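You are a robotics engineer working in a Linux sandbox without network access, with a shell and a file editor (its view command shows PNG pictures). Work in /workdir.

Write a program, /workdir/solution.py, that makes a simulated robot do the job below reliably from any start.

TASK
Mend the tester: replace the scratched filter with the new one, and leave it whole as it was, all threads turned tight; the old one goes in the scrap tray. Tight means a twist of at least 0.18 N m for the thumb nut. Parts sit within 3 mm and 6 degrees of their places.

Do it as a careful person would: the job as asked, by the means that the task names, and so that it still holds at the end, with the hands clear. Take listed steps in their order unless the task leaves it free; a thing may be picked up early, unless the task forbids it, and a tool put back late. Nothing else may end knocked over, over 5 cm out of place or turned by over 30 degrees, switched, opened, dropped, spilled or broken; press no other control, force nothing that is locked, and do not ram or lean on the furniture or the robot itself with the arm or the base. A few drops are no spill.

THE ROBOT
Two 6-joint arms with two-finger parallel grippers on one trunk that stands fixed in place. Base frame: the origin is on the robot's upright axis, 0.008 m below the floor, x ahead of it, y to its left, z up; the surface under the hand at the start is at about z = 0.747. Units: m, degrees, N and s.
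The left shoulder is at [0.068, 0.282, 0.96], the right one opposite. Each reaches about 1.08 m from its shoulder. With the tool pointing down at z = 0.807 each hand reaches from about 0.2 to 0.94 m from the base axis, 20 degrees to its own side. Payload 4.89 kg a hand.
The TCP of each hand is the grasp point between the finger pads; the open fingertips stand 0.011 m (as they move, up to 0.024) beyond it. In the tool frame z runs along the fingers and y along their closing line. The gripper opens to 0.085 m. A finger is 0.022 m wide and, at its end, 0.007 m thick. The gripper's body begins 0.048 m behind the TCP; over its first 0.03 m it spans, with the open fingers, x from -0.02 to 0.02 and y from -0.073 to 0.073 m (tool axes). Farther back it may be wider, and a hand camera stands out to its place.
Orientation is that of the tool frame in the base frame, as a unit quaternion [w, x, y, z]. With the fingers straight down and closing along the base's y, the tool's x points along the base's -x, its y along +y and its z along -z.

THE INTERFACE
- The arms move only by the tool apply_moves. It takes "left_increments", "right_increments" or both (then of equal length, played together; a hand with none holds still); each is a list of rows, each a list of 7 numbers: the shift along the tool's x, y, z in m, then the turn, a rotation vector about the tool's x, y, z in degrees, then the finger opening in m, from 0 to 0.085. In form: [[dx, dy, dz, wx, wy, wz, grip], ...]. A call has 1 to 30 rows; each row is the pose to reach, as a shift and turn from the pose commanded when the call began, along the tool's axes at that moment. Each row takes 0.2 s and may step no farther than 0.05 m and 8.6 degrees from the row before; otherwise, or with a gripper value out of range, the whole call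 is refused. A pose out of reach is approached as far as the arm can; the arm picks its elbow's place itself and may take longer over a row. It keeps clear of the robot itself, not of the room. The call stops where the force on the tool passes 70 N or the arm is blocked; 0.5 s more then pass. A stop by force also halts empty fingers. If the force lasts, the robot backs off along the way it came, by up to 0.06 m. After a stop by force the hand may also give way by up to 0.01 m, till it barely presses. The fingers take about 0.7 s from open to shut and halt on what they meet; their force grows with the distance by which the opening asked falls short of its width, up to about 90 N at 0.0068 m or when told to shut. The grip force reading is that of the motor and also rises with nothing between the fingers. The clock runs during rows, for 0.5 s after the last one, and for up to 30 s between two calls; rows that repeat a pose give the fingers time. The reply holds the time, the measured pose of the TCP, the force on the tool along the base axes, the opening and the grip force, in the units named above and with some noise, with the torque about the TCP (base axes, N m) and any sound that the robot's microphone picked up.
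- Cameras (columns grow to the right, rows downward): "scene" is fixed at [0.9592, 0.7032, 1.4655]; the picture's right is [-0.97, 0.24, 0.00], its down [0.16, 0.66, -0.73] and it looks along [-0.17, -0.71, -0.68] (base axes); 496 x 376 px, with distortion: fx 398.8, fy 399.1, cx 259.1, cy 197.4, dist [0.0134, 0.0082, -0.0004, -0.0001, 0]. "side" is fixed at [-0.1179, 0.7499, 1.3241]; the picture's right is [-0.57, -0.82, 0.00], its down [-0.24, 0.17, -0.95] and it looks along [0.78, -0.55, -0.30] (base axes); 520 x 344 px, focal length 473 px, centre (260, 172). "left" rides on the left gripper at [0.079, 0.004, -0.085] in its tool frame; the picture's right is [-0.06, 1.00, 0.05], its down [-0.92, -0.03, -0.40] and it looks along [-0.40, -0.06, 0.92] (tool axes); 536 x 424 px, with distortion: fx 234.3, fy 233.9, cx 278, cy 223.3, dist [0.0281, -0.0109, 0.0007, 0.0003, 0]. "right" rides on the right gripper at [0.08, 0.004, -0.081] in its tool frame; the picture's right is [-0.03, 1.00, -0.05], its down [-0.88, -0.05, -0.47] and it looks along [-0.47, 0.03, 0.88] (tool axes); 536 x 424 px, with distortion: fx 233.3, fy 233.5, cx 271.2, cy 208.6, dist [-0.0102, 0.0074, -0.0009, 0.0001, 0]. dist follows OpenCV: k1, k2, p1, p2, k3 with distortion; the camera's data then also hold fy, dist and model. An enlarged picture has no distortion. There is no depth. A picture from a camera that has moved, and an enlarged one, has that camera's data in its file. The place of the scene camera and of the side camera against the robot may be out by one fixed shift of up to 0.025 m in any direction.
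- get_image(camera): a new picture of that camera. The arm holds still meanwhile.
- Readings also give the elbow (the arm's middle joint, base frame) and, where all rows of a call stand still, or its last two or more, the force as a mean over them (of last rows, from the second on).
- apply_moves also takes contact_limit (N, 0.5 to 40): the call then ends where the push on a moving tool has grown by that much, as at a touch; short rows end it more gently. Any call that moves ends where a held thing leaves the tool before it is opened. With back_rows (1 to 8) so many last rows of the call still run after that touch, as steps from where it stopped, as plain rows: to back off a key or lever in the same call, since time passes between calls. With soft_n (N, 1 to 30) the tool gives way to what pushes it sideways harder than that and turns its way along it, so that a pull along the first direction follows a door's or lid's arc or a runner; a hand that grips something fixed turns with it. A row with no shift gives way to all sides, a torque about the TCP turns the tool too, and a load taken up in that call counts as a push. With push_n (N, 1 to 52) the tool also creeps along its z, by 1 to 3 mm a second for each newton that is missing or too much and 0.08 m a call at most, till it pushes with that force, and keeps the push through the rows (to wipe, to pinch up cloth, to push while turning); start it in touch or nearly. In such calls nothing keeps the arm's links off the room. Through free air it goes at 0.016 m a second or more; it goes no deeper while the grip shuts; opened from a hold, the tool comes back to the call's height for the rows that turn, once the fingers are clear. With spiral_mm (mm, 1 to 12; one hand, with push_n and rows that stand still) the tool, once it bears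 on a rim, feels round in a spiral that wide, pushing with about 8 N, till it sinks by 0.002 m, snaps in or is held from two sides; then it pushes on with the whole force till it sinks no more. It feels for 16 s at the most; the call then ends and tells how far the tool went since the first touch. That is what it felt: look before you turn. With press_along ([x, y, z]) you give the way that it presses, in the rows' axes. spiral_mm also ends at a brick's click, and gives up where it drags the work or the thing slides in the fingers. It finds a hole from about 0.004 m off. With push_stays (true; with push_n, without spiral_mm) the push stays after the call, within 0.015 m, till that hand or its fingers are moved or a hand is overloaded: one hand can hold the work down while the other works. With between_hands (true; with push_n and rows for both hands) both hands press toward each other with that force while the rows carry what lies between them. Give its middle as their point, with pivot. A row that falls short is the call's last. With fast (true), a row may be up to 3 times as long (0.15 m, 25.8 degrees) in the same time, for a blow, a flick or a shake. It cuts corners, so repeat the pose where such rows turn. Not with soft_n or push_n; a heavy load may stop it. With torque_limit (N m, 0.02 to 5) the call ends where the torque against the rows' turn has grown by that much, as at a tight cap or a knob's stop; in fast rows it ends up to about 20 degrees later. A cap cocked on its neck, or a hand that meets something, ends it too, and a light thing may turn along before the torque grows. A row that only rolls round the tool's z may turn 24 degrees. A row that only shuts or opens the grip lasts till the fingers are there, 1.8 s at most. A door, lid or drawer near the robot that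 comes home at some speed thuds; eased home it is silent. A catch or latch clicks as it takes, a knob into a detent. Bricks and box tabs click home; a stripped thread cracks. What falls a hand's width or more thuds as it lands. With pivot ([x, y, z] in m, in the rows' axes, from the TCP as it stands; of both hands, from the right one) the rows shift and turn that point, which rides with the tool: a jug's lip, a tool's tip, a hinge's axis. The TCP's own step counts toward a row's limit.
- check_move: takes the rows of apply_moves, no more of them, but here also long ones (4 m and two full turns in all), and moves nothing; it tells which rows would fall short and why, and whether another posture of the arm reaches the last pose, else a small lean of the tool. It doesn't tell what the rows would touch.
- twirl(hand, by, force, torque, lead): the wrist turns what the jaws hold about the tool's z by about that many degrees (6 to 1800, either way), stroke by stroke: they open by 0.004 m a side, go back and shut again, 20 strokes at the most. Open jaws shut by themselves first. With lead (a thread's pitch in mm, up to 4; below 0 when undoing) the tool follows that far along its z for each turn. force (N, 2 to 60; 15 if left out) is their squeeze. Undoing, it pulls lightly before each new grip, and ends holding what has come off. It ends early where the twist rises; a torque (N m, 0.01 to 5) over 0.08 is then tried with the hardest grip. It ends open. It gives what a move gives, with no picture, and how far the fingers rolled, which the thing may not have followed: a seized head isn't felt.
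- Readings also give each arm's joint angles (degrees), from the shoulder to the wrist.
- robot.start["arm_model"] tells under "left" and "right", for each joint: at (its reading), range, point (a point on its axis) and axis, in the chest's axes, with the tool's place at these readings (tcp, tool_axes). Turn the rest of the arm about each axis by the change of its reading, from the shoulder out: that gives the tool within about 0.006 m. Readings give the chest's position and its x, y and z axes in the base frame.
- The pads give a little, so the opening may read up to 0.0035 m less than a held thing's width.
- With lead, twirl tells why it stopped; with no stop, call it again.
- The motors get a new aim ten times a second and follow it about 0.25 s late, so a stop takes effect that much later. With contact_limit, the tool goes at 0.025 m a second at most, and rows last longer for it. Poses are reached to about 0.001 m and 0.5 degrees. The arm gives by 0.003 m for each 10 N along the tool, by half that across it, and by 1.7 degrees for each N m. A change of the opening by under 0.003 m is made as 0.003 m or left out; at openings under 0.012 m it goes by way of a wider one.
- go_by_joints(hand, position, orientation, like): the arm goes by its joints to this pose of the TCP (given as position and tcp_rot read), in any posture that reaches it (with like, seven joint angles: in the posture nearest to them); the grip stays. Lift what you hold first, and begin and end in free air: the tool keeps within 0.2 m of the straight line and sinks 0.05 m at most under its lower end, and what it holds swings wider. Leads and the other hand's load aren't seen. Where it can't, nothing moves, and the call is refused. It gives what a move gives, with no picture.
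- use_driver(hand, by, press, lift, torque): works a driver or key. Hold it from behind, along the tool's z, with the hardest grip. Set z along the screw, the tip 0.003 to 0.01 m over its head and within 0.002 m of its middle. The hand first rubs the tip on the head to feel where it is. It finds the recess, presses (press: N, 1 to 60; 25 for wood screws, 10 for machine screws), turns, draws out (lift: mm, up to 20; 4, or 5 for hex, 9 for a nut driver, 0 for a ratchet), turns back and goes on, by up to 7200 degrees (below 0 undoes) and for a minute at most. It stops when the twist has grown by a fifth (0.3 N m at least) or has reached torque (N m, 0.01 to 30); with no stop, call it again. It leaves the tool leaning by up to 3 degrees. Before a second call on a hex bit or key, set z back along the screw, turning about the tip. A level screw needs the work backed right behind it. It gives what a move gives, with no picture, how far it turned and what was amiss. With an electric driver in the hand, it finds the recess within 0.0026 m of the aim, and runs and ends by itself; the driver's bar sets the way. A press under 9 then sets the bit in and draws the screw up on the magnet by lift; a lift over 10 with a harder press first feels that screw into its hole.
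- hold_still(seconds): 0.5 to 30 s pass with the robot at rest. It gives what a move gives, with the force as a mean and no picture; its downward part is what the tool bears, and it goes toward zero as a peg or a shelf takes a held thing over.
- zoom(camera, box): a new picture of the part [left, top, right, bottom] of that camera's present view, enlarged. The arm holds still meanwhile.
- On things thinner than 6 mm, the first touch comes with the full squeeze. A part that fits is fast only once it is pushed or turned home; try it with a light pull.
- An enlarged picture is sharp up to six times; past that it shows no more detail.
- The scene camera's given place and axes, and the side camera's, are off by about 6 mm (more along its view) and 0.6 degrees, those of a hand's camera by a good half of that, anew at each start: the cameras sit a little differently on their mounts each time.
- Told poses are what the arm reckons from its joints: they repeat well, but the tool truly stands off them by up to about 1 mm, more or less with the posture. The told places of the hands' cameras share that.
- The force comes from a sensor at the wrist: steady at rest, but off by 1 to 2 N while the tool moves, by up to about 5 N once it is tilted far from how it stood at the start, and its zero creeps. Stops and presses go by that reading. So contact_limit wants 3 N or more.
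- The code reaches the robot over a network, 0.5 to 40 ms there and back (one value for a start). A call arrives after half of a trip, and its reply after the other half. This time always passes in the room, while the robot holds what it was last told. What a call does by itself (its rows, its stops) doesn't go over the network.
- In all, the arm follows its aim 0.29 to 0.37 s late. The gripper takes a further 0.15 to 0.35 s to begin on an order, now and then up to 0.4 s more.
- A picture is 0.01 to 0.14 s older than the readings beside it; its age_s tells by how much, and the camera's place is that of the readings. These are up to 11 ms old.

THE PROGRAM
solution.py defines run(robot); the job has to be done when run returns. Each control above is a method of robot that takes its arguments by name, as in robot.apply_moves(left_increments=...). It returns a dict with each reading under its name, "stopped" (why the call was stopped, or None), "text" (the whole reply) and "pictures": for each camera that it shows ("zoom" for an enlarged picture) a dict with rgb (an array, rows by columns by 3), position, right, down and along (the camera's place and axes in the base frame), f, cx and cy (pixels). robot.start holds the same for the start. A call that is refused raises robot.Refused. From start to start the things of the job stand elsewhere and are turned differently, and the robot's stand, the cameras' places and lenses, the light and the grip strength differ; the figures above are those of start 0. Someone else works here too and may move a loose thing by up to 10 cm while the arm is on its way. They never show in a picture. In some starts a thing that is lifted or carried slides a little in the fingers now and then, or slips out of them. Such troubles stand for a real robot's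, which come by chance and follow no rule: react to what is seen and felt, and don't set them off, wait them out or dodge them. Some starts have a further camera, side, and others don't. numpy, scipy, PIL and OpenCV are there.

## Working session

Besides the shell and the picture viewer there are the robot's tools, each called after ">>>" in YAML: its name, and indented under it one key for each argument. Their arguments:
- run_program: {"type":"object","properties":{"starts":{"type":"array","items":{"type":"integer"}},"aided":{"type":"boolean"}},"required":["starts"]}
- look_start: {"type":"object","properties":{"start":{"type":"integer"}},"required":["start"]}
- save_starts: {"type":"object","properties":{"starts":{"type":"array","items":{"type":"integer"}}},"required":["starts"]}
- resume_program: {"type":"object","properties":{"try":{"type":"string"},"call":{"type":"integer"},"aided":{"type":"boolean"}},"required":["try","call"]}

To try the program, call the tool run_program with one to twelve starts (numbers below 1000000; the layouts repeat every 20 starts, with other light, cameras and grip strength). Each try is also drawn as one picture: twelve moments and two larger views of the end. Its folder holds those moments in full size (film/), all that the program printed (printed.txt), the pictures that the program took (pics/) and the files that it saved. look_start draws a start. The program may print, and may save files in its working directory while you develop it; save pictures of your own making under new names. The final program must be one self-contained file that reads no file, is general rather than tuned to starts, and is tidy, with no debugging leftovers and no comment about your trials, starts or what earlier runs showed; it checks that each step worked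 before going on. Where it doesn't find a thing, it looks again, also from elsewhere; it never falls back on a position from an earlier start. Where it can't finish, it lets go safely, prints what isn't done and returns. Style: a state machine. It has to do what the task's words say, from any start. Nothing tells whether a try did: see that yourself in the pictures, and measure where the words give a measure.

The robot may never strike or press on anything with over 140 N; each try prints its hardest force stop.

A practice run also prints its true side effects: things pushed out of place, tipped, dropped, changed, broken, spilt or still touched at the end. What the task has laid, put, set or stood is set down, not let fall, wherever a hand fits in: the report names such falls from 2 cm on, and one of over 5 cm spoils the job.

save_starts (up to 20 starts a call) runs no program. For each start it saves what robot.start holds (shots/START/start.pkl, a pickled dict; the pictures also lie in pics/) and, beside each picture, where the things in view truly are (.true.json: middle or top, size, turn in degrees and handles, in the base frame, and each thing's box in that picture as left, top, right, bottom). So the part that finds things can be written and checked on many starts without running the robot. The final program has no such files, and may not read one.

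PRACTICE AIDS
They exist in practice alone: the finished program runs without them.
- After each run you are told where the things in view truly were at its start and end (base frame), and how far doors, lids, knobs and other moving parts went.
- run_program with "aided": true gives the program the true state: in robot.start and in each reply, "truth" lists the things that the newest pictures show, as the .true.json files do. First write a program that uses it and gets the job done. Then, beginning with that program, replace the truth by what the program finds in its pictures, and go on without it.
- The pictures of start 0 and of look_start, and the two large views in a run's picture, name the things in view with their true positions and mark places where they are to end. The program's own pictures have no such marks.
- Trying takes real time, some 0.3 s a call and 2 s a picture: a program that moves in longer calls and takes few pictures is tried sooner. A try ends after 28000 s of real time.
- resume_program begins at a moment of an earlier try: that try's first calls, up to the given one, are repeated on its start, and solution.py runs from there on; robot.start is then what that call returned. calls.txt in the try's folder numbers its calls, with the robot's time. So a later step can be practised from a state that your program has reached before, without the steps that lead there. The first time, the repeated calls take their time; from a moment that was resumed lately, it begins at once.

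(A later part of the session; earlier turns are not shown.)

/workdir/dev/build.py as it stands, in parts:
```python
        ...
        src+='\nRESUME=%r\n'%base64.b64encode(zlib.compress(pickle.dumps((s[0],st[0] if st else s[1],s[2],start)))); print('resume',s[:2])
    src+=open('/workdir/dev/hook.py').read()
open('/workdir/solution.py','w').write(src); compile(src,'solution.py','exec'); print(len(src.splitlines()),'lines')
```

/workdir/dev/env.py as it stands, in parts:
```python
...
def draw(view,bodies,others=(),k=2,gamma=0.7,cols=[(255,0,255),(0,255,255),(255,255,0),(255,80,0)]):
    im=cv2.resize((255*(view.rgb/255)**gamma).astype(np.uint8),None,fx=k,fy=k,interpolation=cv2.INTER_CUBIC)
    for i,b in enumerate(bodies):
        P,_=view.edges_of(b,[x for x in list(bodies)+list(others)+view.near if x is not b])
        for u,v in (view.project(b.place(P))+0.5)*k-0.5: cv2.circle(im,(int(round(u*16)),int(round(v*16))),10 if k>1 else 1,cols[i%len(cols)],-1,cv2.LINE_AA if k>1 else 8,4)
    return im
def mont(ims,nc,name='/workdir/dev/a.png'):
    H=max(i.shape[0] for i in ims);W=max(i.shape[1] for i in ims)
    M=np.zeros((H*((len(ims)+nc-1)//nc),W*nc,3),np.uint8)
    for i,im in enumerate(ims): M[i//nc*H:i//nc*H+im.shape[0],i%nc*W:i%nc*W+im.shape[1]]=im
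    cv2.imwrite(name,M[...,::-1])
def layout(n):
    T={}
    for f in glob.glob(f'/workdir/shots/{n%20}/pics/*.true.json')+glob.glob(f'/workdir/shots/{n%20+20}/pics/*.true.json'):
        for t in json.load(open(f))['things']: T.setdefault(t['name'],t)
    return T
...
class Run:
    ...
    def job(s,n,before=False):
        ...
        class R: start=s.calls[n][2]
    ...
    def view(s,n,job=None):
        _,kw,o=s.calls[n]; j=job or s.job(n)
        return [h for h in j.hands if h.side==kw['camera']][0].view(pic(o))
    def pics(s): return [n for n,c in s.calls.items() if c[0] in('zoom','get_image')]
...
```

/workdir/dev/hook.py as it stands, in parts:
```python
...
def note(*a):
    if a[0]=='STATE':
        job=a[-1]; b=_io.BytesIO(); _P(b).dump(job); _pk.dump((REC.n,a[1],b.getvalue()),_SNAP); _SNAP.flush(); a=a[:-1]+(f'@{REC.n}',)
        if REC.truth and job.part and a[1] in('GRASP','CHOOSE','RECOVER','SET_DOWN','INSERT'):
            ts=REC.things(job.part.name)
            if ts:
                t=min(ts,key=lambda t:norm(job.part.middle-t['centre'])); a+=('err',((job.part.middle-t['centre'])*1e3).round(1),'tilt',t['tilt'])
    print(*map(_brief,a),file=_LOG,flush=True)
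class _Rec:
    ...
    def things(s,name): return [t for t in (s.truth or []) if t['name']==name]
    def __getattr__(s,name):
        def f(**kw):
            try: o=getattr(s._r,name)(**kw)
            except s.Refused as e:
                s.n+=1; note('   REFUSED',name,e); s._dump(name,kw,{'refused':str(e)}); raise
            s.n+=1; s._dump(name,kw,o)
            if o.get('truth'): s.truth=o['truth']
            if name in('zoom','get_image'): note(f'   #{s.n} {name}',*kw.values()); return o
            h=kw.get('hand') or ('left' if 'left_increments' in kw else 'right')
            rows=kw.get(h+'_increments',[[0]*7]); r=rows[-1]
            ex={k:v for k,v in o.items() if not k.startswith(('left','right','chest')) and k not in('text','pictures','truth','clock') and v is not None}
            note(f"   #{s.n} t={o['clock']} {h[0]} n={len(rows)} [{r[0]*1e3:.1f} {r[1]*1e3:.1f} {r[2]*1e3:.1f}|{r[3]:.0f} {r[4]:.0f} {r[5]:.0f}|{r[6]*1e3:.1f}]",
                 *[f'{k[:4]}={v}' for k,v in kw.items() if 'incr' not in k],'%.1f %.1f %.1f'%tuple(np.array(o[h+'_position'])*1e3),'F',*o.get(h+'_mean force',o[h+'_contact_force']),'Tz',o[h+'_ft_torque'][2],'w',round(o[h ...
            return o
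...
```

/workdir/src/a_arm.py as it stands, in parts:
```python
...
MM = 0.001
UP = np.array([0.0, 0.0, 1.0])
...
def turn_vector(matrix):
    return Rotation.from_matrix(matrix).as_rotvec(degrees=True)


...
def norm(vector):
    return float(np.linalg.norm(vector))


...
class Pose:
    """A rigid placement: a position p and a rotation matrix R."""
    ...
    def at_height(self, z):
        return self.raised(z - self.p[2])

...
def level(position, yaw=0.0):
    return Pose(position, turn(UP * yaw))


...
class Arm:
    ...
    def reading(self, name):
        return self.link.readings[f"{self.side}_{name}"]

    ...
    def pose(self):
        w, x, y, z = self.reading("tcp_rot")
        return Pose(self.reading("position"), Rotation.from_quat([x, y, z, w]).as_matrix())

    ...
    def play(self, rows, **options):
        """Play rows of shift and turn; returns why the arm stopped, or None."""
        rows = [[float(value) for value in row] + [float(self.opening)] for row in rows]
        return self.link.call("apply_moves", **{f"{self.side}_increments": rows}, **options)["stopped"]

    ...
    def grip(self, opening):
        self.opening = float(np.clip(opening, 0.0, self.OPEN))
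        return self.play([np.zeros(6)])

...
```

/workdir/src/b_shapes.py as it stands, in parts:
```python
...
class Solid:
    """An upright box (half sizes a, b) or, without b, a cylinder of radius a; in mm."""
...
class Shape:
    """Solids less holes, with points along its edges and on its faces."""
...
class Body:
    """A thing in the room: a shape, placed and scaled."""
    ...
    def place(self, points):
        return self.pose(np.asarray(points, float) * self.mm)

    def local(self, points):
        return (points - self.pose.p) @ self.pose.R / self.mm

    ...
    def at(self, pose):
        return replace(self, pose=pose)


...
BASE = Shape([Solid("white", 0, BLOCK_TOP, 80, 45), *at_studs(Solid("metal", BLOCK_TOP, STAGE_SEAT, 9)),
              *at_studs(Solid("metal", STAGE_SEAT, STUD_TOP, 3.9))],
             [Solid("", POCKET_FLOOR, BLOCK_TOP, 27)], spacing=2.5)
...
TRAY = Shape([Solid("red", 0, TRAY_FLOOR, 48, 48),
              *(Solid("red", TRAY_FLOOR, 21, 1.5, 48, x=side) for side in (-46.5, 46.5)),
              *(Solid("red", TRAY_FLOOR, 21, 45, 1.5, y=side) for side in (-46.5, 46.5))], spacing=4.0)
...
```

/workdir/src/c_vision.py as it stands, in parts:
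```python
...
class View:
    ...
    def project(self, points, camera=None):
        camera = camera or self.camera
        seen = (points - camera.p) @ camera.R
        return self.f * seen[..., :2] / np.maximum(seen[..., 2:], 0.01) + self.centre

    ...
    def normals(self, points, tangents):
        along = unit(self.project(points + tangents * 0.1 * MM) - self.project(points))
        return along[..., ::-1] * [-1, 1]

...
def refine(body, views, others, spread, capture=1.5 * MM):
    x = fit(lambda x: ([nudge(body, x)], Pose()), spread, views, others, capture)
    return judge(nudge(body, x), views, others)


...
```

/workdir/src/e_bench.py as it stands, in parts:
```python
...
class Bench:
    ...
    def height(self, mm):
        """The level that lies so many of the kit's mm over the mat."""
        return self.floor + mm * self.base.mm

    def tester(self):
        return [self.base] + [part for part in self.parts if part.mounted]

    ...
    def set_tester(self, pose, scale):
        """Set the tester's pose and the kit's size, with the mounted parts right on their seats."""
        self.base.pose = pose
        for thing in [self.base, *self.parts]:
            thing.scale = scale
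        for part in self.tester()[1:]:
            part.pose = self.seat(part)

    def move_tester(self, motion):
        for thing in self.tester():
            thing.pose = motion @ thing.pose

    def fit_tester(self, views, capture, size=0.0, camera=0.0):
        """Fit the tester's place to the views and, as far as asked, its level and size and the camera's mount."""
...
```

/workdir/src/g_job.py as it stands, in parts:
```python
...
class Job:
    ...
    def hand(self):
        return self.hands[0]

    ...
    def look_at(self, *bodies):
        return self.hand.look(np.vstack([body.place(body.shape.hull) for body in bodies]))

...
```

View /workdir/dev/a.png

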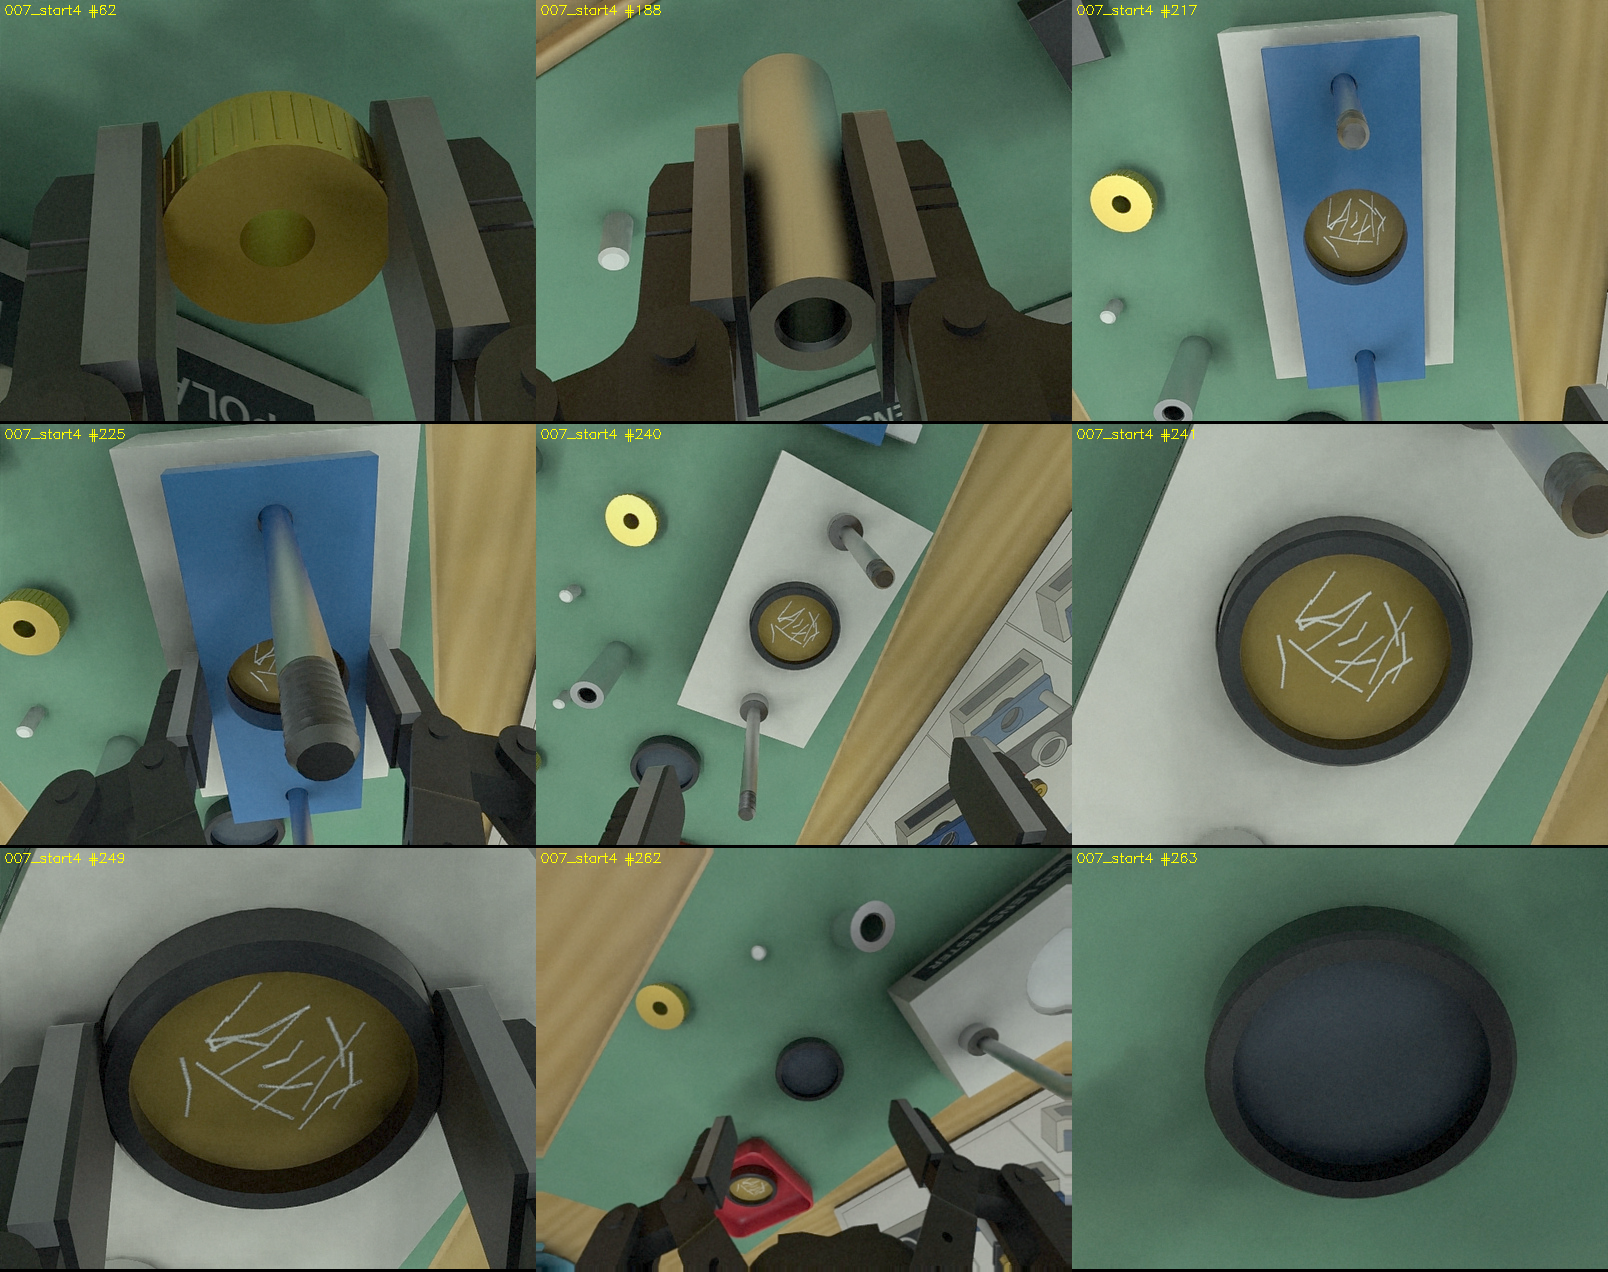

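```bash
cd /workdir && cat > dev/rz.py <<'E'
exec(open('/workdir/dev/env.py').read())
def calib(r,ns):
    j=r.job(15); b=j.bench; h=j.hand
    V=[r.view(n,j) for n in ns if r.calls[n][1]['camera']==h.side]
    top=b.height(128)
    for it in range(2):
        m=b.fit_tester(V,2*MM,1,1)
        for v in V: v.camera=v.camera@m
        h.mount=h.mount@m
    e=UP*(top-b.height(128)); b.move_tester(Pose(e)); h.mount=h.mount@Pose(e@V[-1].camera.R)
    print(r.name,'scale',b.base.scale,'floor',b.floor,h.mount.p*1e3,turn_vector(h.mount.R),[ (t['size'],t['foot_top_z']) for t in r.start['truth'] if t['name']=='tester base'])
    return j
def rzmap(views,body,others,R,Z):
    a=np.linspace(0,2*np.pi,90,endpoint=False); c=np.c_[np.cos(a),np.sin(a),0*a]; t=np.cross(UP,c)
    M=np.zeros((len(Z),len(R)))
    for v,B in zip(views,body):
        P=B.place(c*R[None,:,None,None]+UP*Z[:,None,None,None]); px=v.project(P).astype(np.float32); n=v.normals(P,t@B.pose.R.T)
        du,dv=(cv2.remap(s,px[...,0].reshape(-1,90),px[...,1].reshape(-1,90),1).reshape(len(Z),len(R),90,3) for s in v.slopes)
        g=np.linalg.norm(du*n[...,:1]+dv*n[...,1:],axis=-1); M+=(g/(g+4*v.faint)).mean(-1)
    M/=len(views)
    pk=(M==cv2.dilate(M,np.ones((7,7))))
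    return sorted([(round(float(M[i,k]),2),'r',round(float(R[k]),2),'z',round(float(Z[i]),2)) for i,k in zip(*np.nonzero(pk))])[::-1][:6]
if __name__=='__main__':
  for name in('007_start4','007_start6'):
    r=Run(name); P=r.pics(); g=[s[0] for s in r.S if s[1]=='GRASP']
    j0=calib(r,[n for n in P if n<=g[0]])
    for gi in(5,6):
        n=g[gi]; j=r.job(n); j.hand.mount=j0.hand.mount; b=j.bench; b.set_tester(b.base.pose.at_height(j0.bench.floor),j0.bench.base.scale)
        V=[r.view(k,j) for k in(n-1,n)]
        k=[p for p in P if p>n][0]; jj=r.job(k); jj.hand.mount=j0.hand.mount; V.append(r.view(k,jj))
        blk=Body('blk',Shape(BASE.solids[:1]),b.base.pose,b.base.scale)
        m=refine(blk,V[:1],b.things(b.base),[.003,.003,0,0,0,1],3*MM); m2=refine(blk,V[:1],b.things(b.base),[.003,.003,.003,0,0,1],3*MM); print('block',m.edges,m2.edges,(m2.body.pose.p-m.body.pose.p)*1e3)
        b.set_tester(m.body.pose,b.base.scale)
        print(gi,'centre',rzmap(V,[b.base]*3,[],np.arange(17,30,.1),np.arange(30,58,.2)))
        for x in(-60,60): print('  stud',rzmap(V[:1],[b.base.at(b.base.pose@Pose([x*b.base.mm,0,0]))],[],np.arange(2,11,.1),np.arange(33,56,.2))[:4],'tip',rzmap(V[:1],[b.base.at(b.base.pose@Pose([x*b.base.mm,0,0]))],[],np.arange(2,5,.1),np.arange(105,132,.2))[:3])
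        if gi==5:
            for z0,z1 in((45,53),(44,52),(44.5,52.5),(45,52)):
                m=refine(Body('s',Shape([Solid('blue',z0,z1,75,28)]),b.base.pose,b.base.scale),V,[b.base],[.001,.001,.003,1,1,1],2*MM); print('  stage',z0,z1,m.edges,b.base.local(m.body.pose.p),m.body.pose.tilt)
E
python dev/rz.py
```

```text
007_start4 scale 0.96200249437573 floor 0.7427468999646071 [ 2.1378 -3.2591 -3.7106] [ 0.0346 -0.1215 -0.1178] [([0.154, 0.087, 0.123], [0.743, 0.866])]
block 0.9358108108108109 0.9358108108108109 [ 0.0018 -0.0131 -0.1496]
5 centre [(0.64, 'r', 21.4, 'z', 53.2), (0.54, 'r', 20.4, 'z', 47.4), (0.45, 'r', 19.4, 'z', 44.2), (0.42, 'r', 18.9, 'z', 57.8), (0.41, 'r', 20.5, 'z', 41.0), (0.4, 'r', 17.0, 'z', 54.8)]
  stud [(0.46, 'r', 4.2, 'z', 44.8), (0.45, 'r', 5.0, 'z', 52.8), (0.44, 'r', 5.1, 'z', 54.0), (0.42, 'r', 3.5, 'z', 51.8)] tip [(0.54, 'r', 4.1, 'z', 126.8), (0.53, 'r', 4.7, 'z', 122.6), (0.49, 'r', 3.4, 'z', 130.8)]
  stud [(0.6, 'r', 5.0, 'z', 53.0), (0.45, 'r', 3.2, 'z', 49.4), (0.31, 'r', 2.0, 'z', 43.6), (0.28, 'r', 2.0, 'z', 51.8)] tip [(0.54, 'r', 4.2, 'z', 116.0), (0.47, 'r', 3.6, 'z', 122.4), (0.46, 'r', 2.7, 'z', 114.0)]
  stage 45 53 0.9870609981515711 [ 0.2881  0.044  -0.5492] 0.17707653919775704
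  stage 44 52 0.9870609981515711 [0.2917 0.0439 0.4465] 0.177508282224929
  stage 44.5 52.5 0.9870609981515711 [ 0.2902  0.0429 -0.0513] 0.1766802501474162
  stage 45 52 0.9852125693160814 [0.2371 0.0404 0.4697] 0.15859735325284643
block 0.9435483870967742 0.9625668449197861 [ 0.0464 -0.0605 -0.376 ]
6 centre [(0.69, 'r', 25.9, 'z', 43.4), (0.62, 'r', 21.4, 'z', 44.4), (0.58, 'r', 25.1, 'z', 44.4), (0.57, 'r', 27.4, 'z', 39.0), (0.54, 'r', 26.3, 'z', 34.6), (0.54, 'r', 20.8, 'z', 40.4)]
  stud [(0.59, 'r', 9.0, 'z', 43.6), (0.45, 'r', 4.0, 'z', 55.8), (0.37, 'r', 6.8, 'z', 55.8), (0.36, 'r', 4.4, 'z', 47.0)] tip [(0.69, 'r', 3.0, 'z', 128.4), (0.67, 'r', 4.1, 'z', 125.4), (0.58, 'r', 4.3, 'z', 117.2)]
  stud [(0.65, 'r', 8.9, 'z', 44.6), (0.51, 'r', 9.6, 'z', 42.4), (0.49, 'r', 10.6, 'z', 40.0), (0.49, 'r', 10.0, 'z', 38.8)] tip [(0.55, 'r', 4.3, 'z', 116.4), (0.55, 'r', 4.0, 'z', 126.8), (0.53, 'r', 3.0, 'z', 128.0)]
007_start6 scale 0.9756242000388017 floor 0.7590033216397339 [-3.0385 -1.0468 -1.6875] [0.1381 0.0083 0.3115] [([0.156, 0.088, 0.125], [0.759, 0.884])]
block 0.9230769230769231 0.9195804195804196 [-0.021   0.0219  0.4109]
5 centre [(0.67, 'r', 21.3, 'z', 52.8), (0.56, 'r', 20.2, 'z', 47.2), (0.53, 'r', 19.5, 'z', 45.2), (0.44, 'r', 17.0, 'z', 56.6), (0.41, 'r', 18.0, 'z', 52.2), (0.41, 'r', 17.4, 'z', 53.6)]
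  stud [(0.54, 'r', 5.2, 'z', 55.8), (0.5, 'r', 3.6, 'z', 34.8), (0.37, 'r', 3.8, 'z', 55.8), (0.33, 'r', 2.3, 'z', 43.6)] tip [(0.81, 'r', 3.1, 'z', 127.2), (0.65, 'r', 4.3, 'z', 120.2), (0.46, 'r', 2.0, 'z', 105.0)]
  stud [(0.51, 'r', 4.9, 'z', 52.8), (0.51, 'r', 3.4, 'z', 50.0), (0.38, 'r', 4.1, 'z', 55.8), (0.37, 'r', 3.1, 'z', 55.8)] tip [(0.65, 'r', 4.5, 'z', 126.6), (0.61, 'r', 3.1, 'z', 115.2), (0.6, 'r', 2.4, 'z', 114.0)]
  stage 45 53 0.9316081330868762 [ 0.1602 -0.8502 -0.4789] 0.8870415884779673
  stage 44 52 0.9279112754158965 [ 0.162  -0.8326  0.5175] 0.8845913288120585
  stage 44.5 52.5 0.9316081330868762 [ 0.1606 -0.8415  0.02  ] 0.8858805103387732
  stage 45 52 0.9385474860335196 [ 0.1275 -0.8101  0.5342] 0.8516704682402412
block 0.9547169811320755 0.9584905660377359 [-0.06   -0.1069  0.6479]
6 centre [(0.69, 'r', 25.9, 'z', 43.6), (0.66, 'r', 21.3, 'z', 44.6), (0.63, 'r', 27.4, 'z', 39.0), (0.61, 'r', 25.0, 'z', 44.8), (0.58, 'r', 20.7, 'z', 40.6), (0.55, 'r', 26.1, 'z', 35.0)]
  stud [(0.61, 'r', 3.4, 'z', 43.8), (0.61, 'r', 2.0, 'z', 42.0), (0.53, 'r', 9.2, 'z', 36.8), (0.51, 'r', 10.4, 'z', 40.0)] tip [(0.5, 'r', 4.3, 'z', 116.6), (0.48, 'r', 4.3, 'z', 119.6), (0.48, 'r', 4.2, 'z', 120.8)]
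  stud [(0.46, 'r', 9.3, 'z', 40.4), (0.46, 'r', 8.6, 'z', 46.6), (0.42, 'r', 4.0, 'z', 55.8), (0.4, 'r', 7.6, 'z', 52.2)] tip [(0.75, 'r', 2.8, 'z', 129.0), (0.52, 'r', 4.1, 'z', 123.8), (0.48, 'r', 4.6, 'z', 121.6)]
```

```bash
cd /workdir && cat > /tmp/t.py <<'E'
__name__='x'
exec(open('/workdir/dev/rz.py').read())
ims=[]
for name in('007_start4','007_start6'):
    r=Run(name); P=r.pics(); g=[s[0] for s in r.S if s[1]=='GRASP']
    ns=[n for n in P if n<=g[0]]; j=calib(r,ns); b=j.bench
    V=[r.view(n,j) for n in ns if r.calls[n][1]['camera']==j.hand.side]
    for B in b.tester():
        m=refine(B,V,b.things(B),[.001,.001,.002,0,0,0]); print(B.name,b.base.local(m.body.pose.p).round(2),round(m.edges,2))
    if name[-1]=='4':
        for n in (254,262,17):
            jj=r.job(n); jj.hand.mount=j.hand.mount; v=r.view(n,jj)
            t=Body('tray',TRAY,level([0.749,-0.195,0.743],-101),0.096/0.096)
            ims.append(draw(v,[t],k=2)[200:848,100:900] if n!=17 else draw(v,[t],k=4)[400:1048,500:1300])
print([t for t in r.start['truth'] if 'scrap' in t['name']])
mont(ims,3)
print(sorted(set((tuple(t['size']),round(layout(n)['tester base']['size'][0]/.16,2)) for n in range(20) for t in [layout(n).get('scrap tray')] if t)))
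E
python /tmp/t.py
```

```text
007_start4 scale 0.96200249437573 floor 0.7427468999646071 [ 2.1378 -3.2591 -3.7106] [ 0.0346 -0.1215 -0.1178] [([0.154, 0.087, 0.123], [0.743, 0.866])]
tester base [-0.08 -0.04 -0.16] 0.67
thumb nut [-60.12  -0.06 116.19] 0.86
thumb nut [ 60.04  -0.01 116.  ] 0.89
eyepiece bridge [  0.03   0.04 107.94] 0.84
spacer tube [-59.72   0.16  52.54] 0.65
spacer tube [60.11 -0.05 52.69] 0.4
stage plate [ 0.09 -0.03 44.8 ] 0.79
scratched filter [ 0.59 -0.39 30.79] 0.3
007_start6 scale 0.9756242000388017 floor 0.7590033216397339 [-3.0385 -1.0468 -1.6875] [0.1381 0.0083 0.3115] [([0.156, 0.088, 0.125], [0.759, 0.884])]
tester base [-0.14  0.03 -0.74] 0.41
thumb nut [-60.     0.04 115.96] 0.91
thumb nut [ 60.05   0.05 116.5 ] 0.83
eyepiece bridge [  0.01  -0.   108.08] 0.78
spacer tube [-59.9   -0.24  52.45] 0.12
spacer tube [60.17 -0.08 52.48] 0.64
stage plate [-0.71 -0.34 44.08] 0.58
scratched filter [-0.19 -0.33 30.09] 0.54
[{'name': 'scrap', 'top': [0.662, -0.393, 0.763], 'size': [0.091, 0.091], 'yaw': 123.0}, {'name': 'scrap tray', 'centre': [0.662, -0.393, 0.77], 'size': [0.097, 0.097, 0.021], 'yaw': 123.0, 'tilt': 0, 'foot_top_z': [0.759, 0.781]}]
[((0.092, 0.092, 0.022), 0.94), ((0.093, 0.093, 0.021), 0.94), ((0.093, 0.093, 0.022), 0.97), ((0.094, 0.094, 0.021), 0.98), ((0.094, 0.094, 0.021), 0.99), ((0.095, 0.095, 0.02), 0.93), ((0.095, 0.095, 0.02), 0.96), ((0.095, 0.095, 0.021), 0.95), ((0.095, 0.095, 0.022), 1.0), ((0.096, 0.096, 0.021), 0.94), ((0.097, 0.097, 0.021), 0.95), ((0.097, 0.097, 0.021), 0.97), ((0.098, 0.098, 0.022), 0.94), ((0.098, 0.098, 0.022), 0.98), ((0.098, 0.098, 0.022), 0.99), ((0.099, 0.099, 0.022), 0.98), ((0.1, 0.1, 0.021), 0.96)]
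```

View /workdir/dev/a.png

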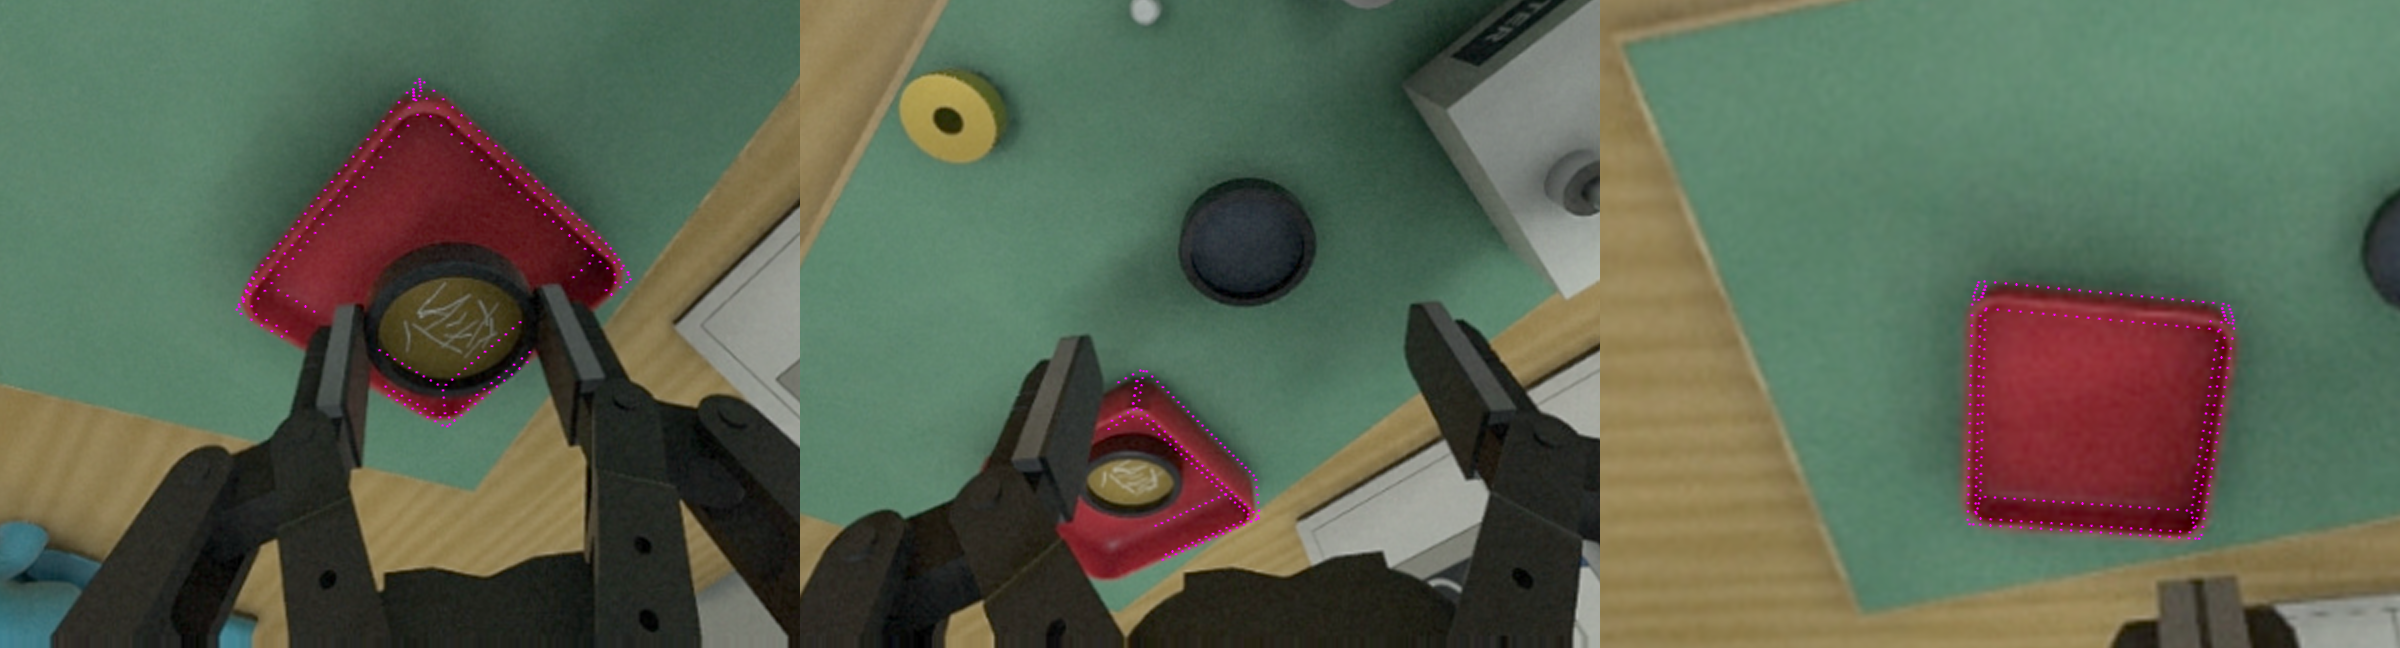

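```bash
cd /workdir && cat > dev/exp1.py <<'E'
def experiment(job):
    h=job.hand
    for k in range(16):
        h.play([[0,0,-0.5*MM,0,0,0]]*3); note(REC.things('scratched filter'),REC.things('tester base'))
E
python - <<'E'
p='/workdir/dev/hook.py'; s=open(p).read()
s=s.replace("        def f(**kw):\n","        def f(**kw):\n            if s.n>1100 or _tm.time()-s.t0>3000: raise RuntimeError('dev cap')\n")
s=s.replace("('left','right','chest'))","('left','right','chest','stopped '))").replace("*[f'{k}:{str(v)[:44]}' for k,v in ex.items()]","*[f'{k}:{str(v)[11:18]+str(v)[29:75] if k==\"stopped\" else str(v)[:60]}' for k,v in ex.items()]")
open(p,'w').write(s)
E
python dev/build.py exp=dev/exp1.py resume=007_start6:308; sed -n 306,309p runs/007_start6/calls.txt
```

```text
resume (308, 'LIFT')
1473 lines
306 573.6 s apply_moves
307 575.1 s apply_moves
308 575.2 s zoom
309 576.4 s apply_moves
```

>>> resume_program:
  try: "007_start6"
  call: 308
  aided: true

```text
start 6: the program ran to its end; ended at 597 s after 16 calls; force stops 0; side effects: pt worn is still touched; picture: runs/008_start6/film.png
truly, at the start (base frame, m): tester base middle [0.705, -0.054, 0.822], turned -82.0 degrees; new filter middle [0.735, -0.257, 0.765], turned -41.0 degrees; stage plate middle [0.705, -0.054, 0.807], turned -82.0 degrees; eyepiece bridge middle [0.705, -0.054, 0.874], turned -82.0 degrees; spacer tube middle [0.697, 0.004, 0.838], turned -82.0 degrees; spacer tube middle [0.713, -0.112, 0.838], turned -82.0 degrees; thumb nut middle [0.697, 0.004, 0.88], turned -82.0 degrees; thumb nut middle [0.713, -0.112, 0.88], turned -82.0 degrees; scratched filter middle [0.705, -0.054, 0.796], turned -82.0 degrees; scrap top [0.662, -0.393, 0.763],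 turned 123.0 degrees; scrap tray middle [0.662, -0.393, 0.77], turned 123.0 degrees; teal cloth middle [0.577, -0.578, 0.772], its own corners [[0.582, -0.535, 0.754], [0.5, -0.525, 0.767], [0.565, -0.524, 0.802], [0.707, -0.615, 0.75]], 18% lying open; work board middle [0.696, -0.12, 0.761], turned -99.0 degrees
truly, at the end (base frame, m): tester base middle [0.705, -0.054, 0.827], turned -81.0 degrees; new filter middle [0.735, -0.258, 0.765], turned -41.0 degrees; stage plate middle [0.778, 0.109, 0.773], turned -100.0 degrees; eyepiece bridge middle [0.682, 0.125, 0.779], turned -100.0 degrees; spacer tube middle [0.573, -0.207, 0.786], turned -100.0 degrees; spacer tube middle [0.591, -0.104, 0.786], turned -85.0 degrees; thumb nut middle [0.65, -0.206, 0.767], turned 11.0 degrees; thumb nut middle [0.609, -0.016, 0.767], turned 25.0 degrees; scratched filter middle [0.705, -0.054, 0.802], turned -81.0 degrees; scrap top [0.662, -0.393, 0.763], turned 123.0 degrees; work board middle [0.696, -0.12, 0.761], turned -99.0 degrees; leaflet middle [0.974, -0.145, 0.881], turned -102.0 degrees; scrap tray middle [0.662, -0.393, 0.77], turned 123.0 degrees
```

```bash
cd /workdir; ls runs; cat $(ls -d runs/* | tail -1)/log.txt | cut -c1-150
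```

```text
002_start4
003_start4
004_start4
005_start11
005_start13
005_start2
005_start3
005_start6
005_start8
007_start0
007_start4
007_start6
008_start6
   #309 t=576.5 r n=3 [0.0 0.0 -0.5|0 0 0|45.8] 703.2 -55.0 815.6 F 0.87 0.28 0.38 Tz 0.01 w 50.5 39.5 j -50
[([0.704, -0.054, 0.797], -81.0, 0)] [([0.704, -0.054, 0.822], -82.0, 0)]
   #310 t=578.7 r n=3 [0.0 0.0 -0.5|0 0 0|45.8] 703.2 -55.0 815.7 F 1.12 0.46 -0.55 Tz 0.01 w 50.5 39.0 j -50
[([0.704, -0.054, 0.797], -81.0, 0)] [([0.704, -0.054, 0.822], -82.0, 0)]
   #311 t=580.0 r n=3 [0.0 0.0 -0.5|0 0 0|45.8] 703.2 -55.0 815.7 F 0.75 0.42 -3.25 Tz 0.01 w 50.5 39.4 j -50
[([0.704, -0.054, 0.797], -81.0, 0)] [([0.704, -0.054, 0.822], -82.0, 0)]
   #312 t=581.3 r n=3 [0.0 0.0 -0.5|0 0 0|45.8] 703.2 -55.1 815.7 F 0.73 0.42 -5.72 Tz 0.01 w 50.5 39.5 j -50
[([0.704, -0.054, 0.797], -81.0, 0)] [([0.704, -0.054, 0.822], -81.0, 0)]
   #313 t=582.6 r n=3 [0.0 0.0 -0.5|0 0 0|45.8] 703.3 -55.1 815.7 F 0.79 0.17 -6.47 Tz 0.02 w 50.5 39.5 j -50
[([0.704, -0.054, 0.797], -81.0, 0)] [([0.704, -0.054, 0.822], -81.0, 0)]
   #314 t=583.8 r n=3 [0.0 0.0 -0.5|0 0 0|45.8] 703.5 -55.5 816.2 F 1.05 0.17 -7.04 Tz 0.01 w 50.5 38.6 j -50
[([0.704, -0.054, 0.797], -81.0, 0)] [([0.704, -0.054, 0.822], -81.0, 0)]
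   #315 t=585.1 r n=3 [0.0 0.0 -0.5|0 0 0|45.8] 703.7 -55.5 817.2 F 1.18 0.29 -7.14 Tz 0.01 w 50.5 39.6 j -50
[([0.704, -0.054, 0.798], -81.0, 0)] [([0.705, -0.054, 0.823], -81.0, 0)]
   #316 t=586.4 r n=3 [0.0 0.0 -0.5|0 0 0|45.8] 703.7 -55.5 817.1 F 1.17 0.29 -7.23 Tz 0.01 w 50.5 38.8 j -50
[([0.704, -0.054, 0.798], -81.0, 0)] [([0.704, -0.054, 0.823], -81.0, 0)]
   #317 t=587.7 r n=3 [0.0 0.0 -0.5|0 0 0|45.8] 703.6 -55.6 818.2 F 1.11 0.36 -9.48 Tz 0.0 w 50.5 38.6 j -50
[([0.704, -0.054, 0.799], -81.0, 0)] [([0.705, -0.054, 0.824], -81.0, 0)]
   #318 t=589.0 r n=3 [0.0 0.0 -0.5|0 0 0|45.8] 703.6 -55.6 818.1 F 1.07 0.37 -9.94 Tz 0.0 w 50.5 39.0 j -50
[([0.704, -0.054, 0.799], -81.0, 0)] [([0.705, -0.054, 0.824], -81.0, 0)]
   #319 t=590.3 r n=3 [0.0 0.0 -0.5|0 0 0|45.8] 703.9 -55.5 818.9 F 1.18 0.41 -10.17 Tz 0.01 w 50.5 38.9 j -50
[([0.704, -0.054, 0.8], -81.0, 0)] [([0.705, -0.054, 0.825], -81.0, 0)]
   #320 t=591.5 r n=3 [0.0 0.0 -0.5|0 0 0|45.8] 703.9 -55.5 818.9 F 1.18 0.43 -10.19 Tz 0.01 w 50.5 38.6 j -50
[([0.704, -0.054, 0.8], -81.0, 0)] [([0.705, -0.054, 0.825], -81.0, 0)]
   #321 t=592.8 r n=3 [0.0 0.0 -0.5|0 0 0|45.8] 703.9 -55.5 819.8 F 1.03 0.48 -9.99 Tz 0.0 w 50.5 39.8 j -50
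[([0.705, -0.054, 0.801], -81.0, 0)] [([0.705, -0.054, 0.826], -81.0, 0)]
   #322 t=594.1 r n=3 [0.0 0.0 -0.5|0 0 0|45.8] 703.9 -55.5 819.8 F 1.06 0.54 -9.97 Tz 0.0 w 50.5 39.2 j -50
[([0.705, -0.054, 0.801], -81.0, 0)] [([0.705, -0.054, 0.826], -81.0, 0)]
   #323 t=595.4 r n=3 [0.0 0.0 -0.5|0 0 0|45.8] 704.1 -55.5 820.8 F 1.06 0.54 -10.06 Tz 0.0 w 50.5 39.8 j -50
[([0.705, -0.054, 0.802], -81.0, 0)] [([0.705, -0.054, 0.827], -81.0, 0)]
   #324 t=596.7 r n=3 [0.0 0.0 -0.5|0 0 0|45.8] 704.1 -55.5 820.7 F 1.08 0.51 -10.07 Tz 0.0 w 50.5 38.9 j -50
[([0.705, -0.054, 0.802], -81.0, 0)] [([0.705, -0.054, 0.827], -81.0, 0)]
real time 35 cpu 1
```

```bash
cd /workdir && cat > dev/exp1.py <<'E'
def experiment(job):
    h=job.hand
    def go(*r,n=3): h.play([list(r)]*n); note(h.reading('ft_torque'),REC.things('scratched filter'),REC.things('tester base'))
    go(0,0,-1.8*MM,0,0,0)
    job.look_at(job.part)
    for k in range(3): go(0,0,0,0,0,3)
    for k in range(6): go(0,0,0,0,0,-3)
    go(0,0,0,0,0,8)
    go(0,0,0,0,2,0); go(0,0,0,0,-4,0); go(0,0,0,0,2,0)
    go(0,0,-2*MM,0,0,0)
    job.look_at(job.part)
    go(0,0,3.8*MM,0,0,0)
    h.grip(0.06); go(0,0,-0.5*MM,0,0,0); h.grip(0.048); go(0,0,-4*MM,0,0,0,n=5)
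E
python dev/build.py exp=dev/exp1.py resume=007_start6:308; grep -A8 'GRASP scratched' runs/007_start[04]/log.txt | cut -c20-200;  grep -A2 'LIFT scratched' runs/007_start[04]/log.txt | cut -c20-200
```

```text
resume (308, 'LIFT')
1482 lines
.txt:STATE GRASP scratched filter @10424 err [ 0.   1.2 -1. ] tilt 0
.txt-   #10425 t=23117.8 r n=1 [0.0 0.0 0.0|0 0 0|56.3] 874.4 104.2 915.9 F -1.16 -1.8 2.57 Tz 0.06 w 56.4 0.0 j 140
.txt-   #10426 t=23118.9 r n=2 [-2.9 -0.8 11.7|-0 0 0|56.3] 874.3 105.1 904.3 F -0.9 -1.4 2.6 Tz 0.1 w 56.4 0.1 j 140
.txt-   #10427 t=23123.6 r n=20 [-27.7 -0.2 86.0|-0 0 0|56.3] cont=4.0 873.7 105.6 813.8 F -0.6 -1.6 2.6 Tz 0.12 w 56.4 0.1 j 140
.txt-   #10428 t=23124.7 r n=2 [-0.1 0.5 -0.2|0 0 -0|56.3] 874.5 105.2 813.9 F -0.7 -2.2 2.7 Tz 0.12 w 56.4 0.0 j 140
.txt-   #10429 t=23125.8 r n=2 [-0.1 -0.4 -0.1|-0 -0 0|56.3] 874.5 105.4 813.9 F -1.3 -1.5 2.7 Tz 0.07 w 56.4 0.0 j 140
.txt-   #10430 t=23126.9 r n=2 [-0.3 -0.3 -0.2|-0 0 0|56.3] 873.7 105.6 813.9 F -1.1 -1.7 2.7 Tz 0.08 w 56.4 0.1 j 140
.txt-   #10431 t=23128.2 r n=1 [0.0 0.0 0.0|0 0 0|44.3] 873.7 105.6 815.5 F -0.62 -2.03 4.35 Tz 0.1 w 48.4 34.8 j 140
.txt-   #10432 zoom right [179, 193, 331, 314]

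.txt:STATE GRASP scratched filter @241 err [-0.5  1.   0.6] tilt 0
.txt-   #242 t=442.9 l n=1 [0.0 0.0 0.0|0 0 0|56.9] 734.0 89.4 909.1 F 0.52 0.37 0.2 Tz 0.01 w 56.8 0.1 j -46
.txt-   #243 t=444.2 l n=3 [1.2 -1.1 16.5|0 -0 0|56.9] 732.7 90.0 892.4 F 0.0 -0.5 0.2 Tz 0.03 w 56.8 0.0 j -47
.txt-   #244 t=448.9 l n=20 [-0.2 0.4 93.3|-0 -0 -0|56.9] cont=4.0 733.1 90.0 799.4 F 0.6 -0.1 0.3 Tz 0.01 w 56.8 0.0 j -47
.txt-   #245 t=449.9 l n=2 [0.3 -0.5 0.3|0 0 -0|56.9] 732.2 89.4 799.6 F 0.2 -0.1 -0.5 Tz 0.01 w 56.8 0.0 j -46
.txt-   #246 t=451.1 l n=2 [0.4 0.6 0.5|0 0 0|56.9] 732.6 90.5 798.8 F 0.2 -0.2 -0.2 Tz 0.0 w 56.8 0.0 j -47
.txt-   #247 t=452.1 l n=2 [-0.4 -0.3 -0.3|0 -0 -0|56.9] 732.5 90.5 798.8 F 0.2 -0.4 0.4 Tz 0.01 w 56.8 0.1 j -46
.txt-   #248 t=453.6 l n=1 [0.0 0.0 0.0|0 0 0|44.9] 732.8 89.7 799.4 F -0.06 -0.56 0.73 Tz 0.0 w 49.7 25.4 j -46
.txt-   #249 zoom left [206, 207, 343, 315]
.txt:STATE LIFT scratched filter @10432
.txt-   #10433 t=23133.0 r n=20 [29.2 0.2 -89.7|0 0 -0|44.3] cont=7.0 873.7 105.8 908.0 F -0.5 -1.4 2.0 Tz 0.09 w 48.4 34.2 j 140
.txt-STATE CARRY scratched filter @10433

.txt:STATE LIFT scratched filter @249
.txt-   #250 t=458.6 l n=21 [-0.4 0.0 -96.7|-0 0 0|44.9] cont=7.0 732.6 89.8 895.3 F 0.1 -0.1 -0.7 Tz -0.02 w 49.7 25.6 j -46
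.txt-STATE CARRY scratched filter @250
```

>>> resume_program:
  try: "007_start6"
  call: 308
  aided: true

```text
start 6: the program ran to its end; ended at 601 s after 22 calls; force stops 0; side effects: pt worn is still touched; picture: runs/009_start6/film.png
truly, at the start (base frame, m): tester base middle [0.705, -0.054, 0.822], turned -82.0 degrees; new filter middle [0.735, -0.257, 0.765], turned -41.0 degrees; stage plate middle [0.705, -0.054, 0.807], turned -82.0 degrees; eyepiece bridge middle [0.705, -0.054, 0.874], turned -82.0 degrees; spacer tube middle [0.697, 0.004, 0.838], turned -82.0 degrees; spacer tube middle [0.713, -0.112, 0.838], turned -82.0 degrees; thumb nut middle [0.697, 0.004, 0.88], turned -82.0 degrees; thumb nut middle [0.713, -0.112, 0.88], turned -82.0 degrees; scratched filter middle [0.705, -0.054, 0.796], turned -82.0 degrees; scrap top [0.662, -0.393, 0.763], turned 123.0 degrees; scrap tray middle [0.662, -0.393, 0.77], turned 123.0 degrees; teal cloth middle [0.577, -0.578, 0.772], its own corners [[0.582, -0.535, 0.754], [0.5, -0.525, 0.767], [0.565, -0.524, 0.802], [0.707, -0.615, 0.75]], 18% lying open; work board middle [0.696, -0.12, 0.761], turned -99.0 degrees
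truly, at the end (base frame, m): tester base middle [0.704, -0.054, 0.822], turned -82.0 degrees; new filter middle [0.735, -0.258, 0.765], turned -41.0 degrees; stage plate middle [0.778, 0.109, 0.773], turned -100.0 degrees; eyepiece bridge middle [0.682, 0.125, 0.779], turned -100.0 degrees; spacer tube middle [0.573, -0.207, 0.786], turned -100.0 degrees; spacer tube middle [0.59, -0.104, 0.786], turned -85.0 degrees; thumb nut middle [0.65, -0.206, 0.767], turned 11.0 degrees; thumb nut middle [0.609, -0.016, 0.767], turned 25.0 degrees; scratched filter middle [0.704, -0.054, 0.802], turned -80.0 degrees; scrap top [0.662, -0.393, 0.763], turned 123.0 degrees; work board middle [0.696, -0.12, 0.761], turned -99.0 degrees; leaflet middle [0.974, -0.145, 0.881], turned -102.0 degrees; scrap tray middle [0.662, -0.393, 0.77], turned 123.0 degrees
```

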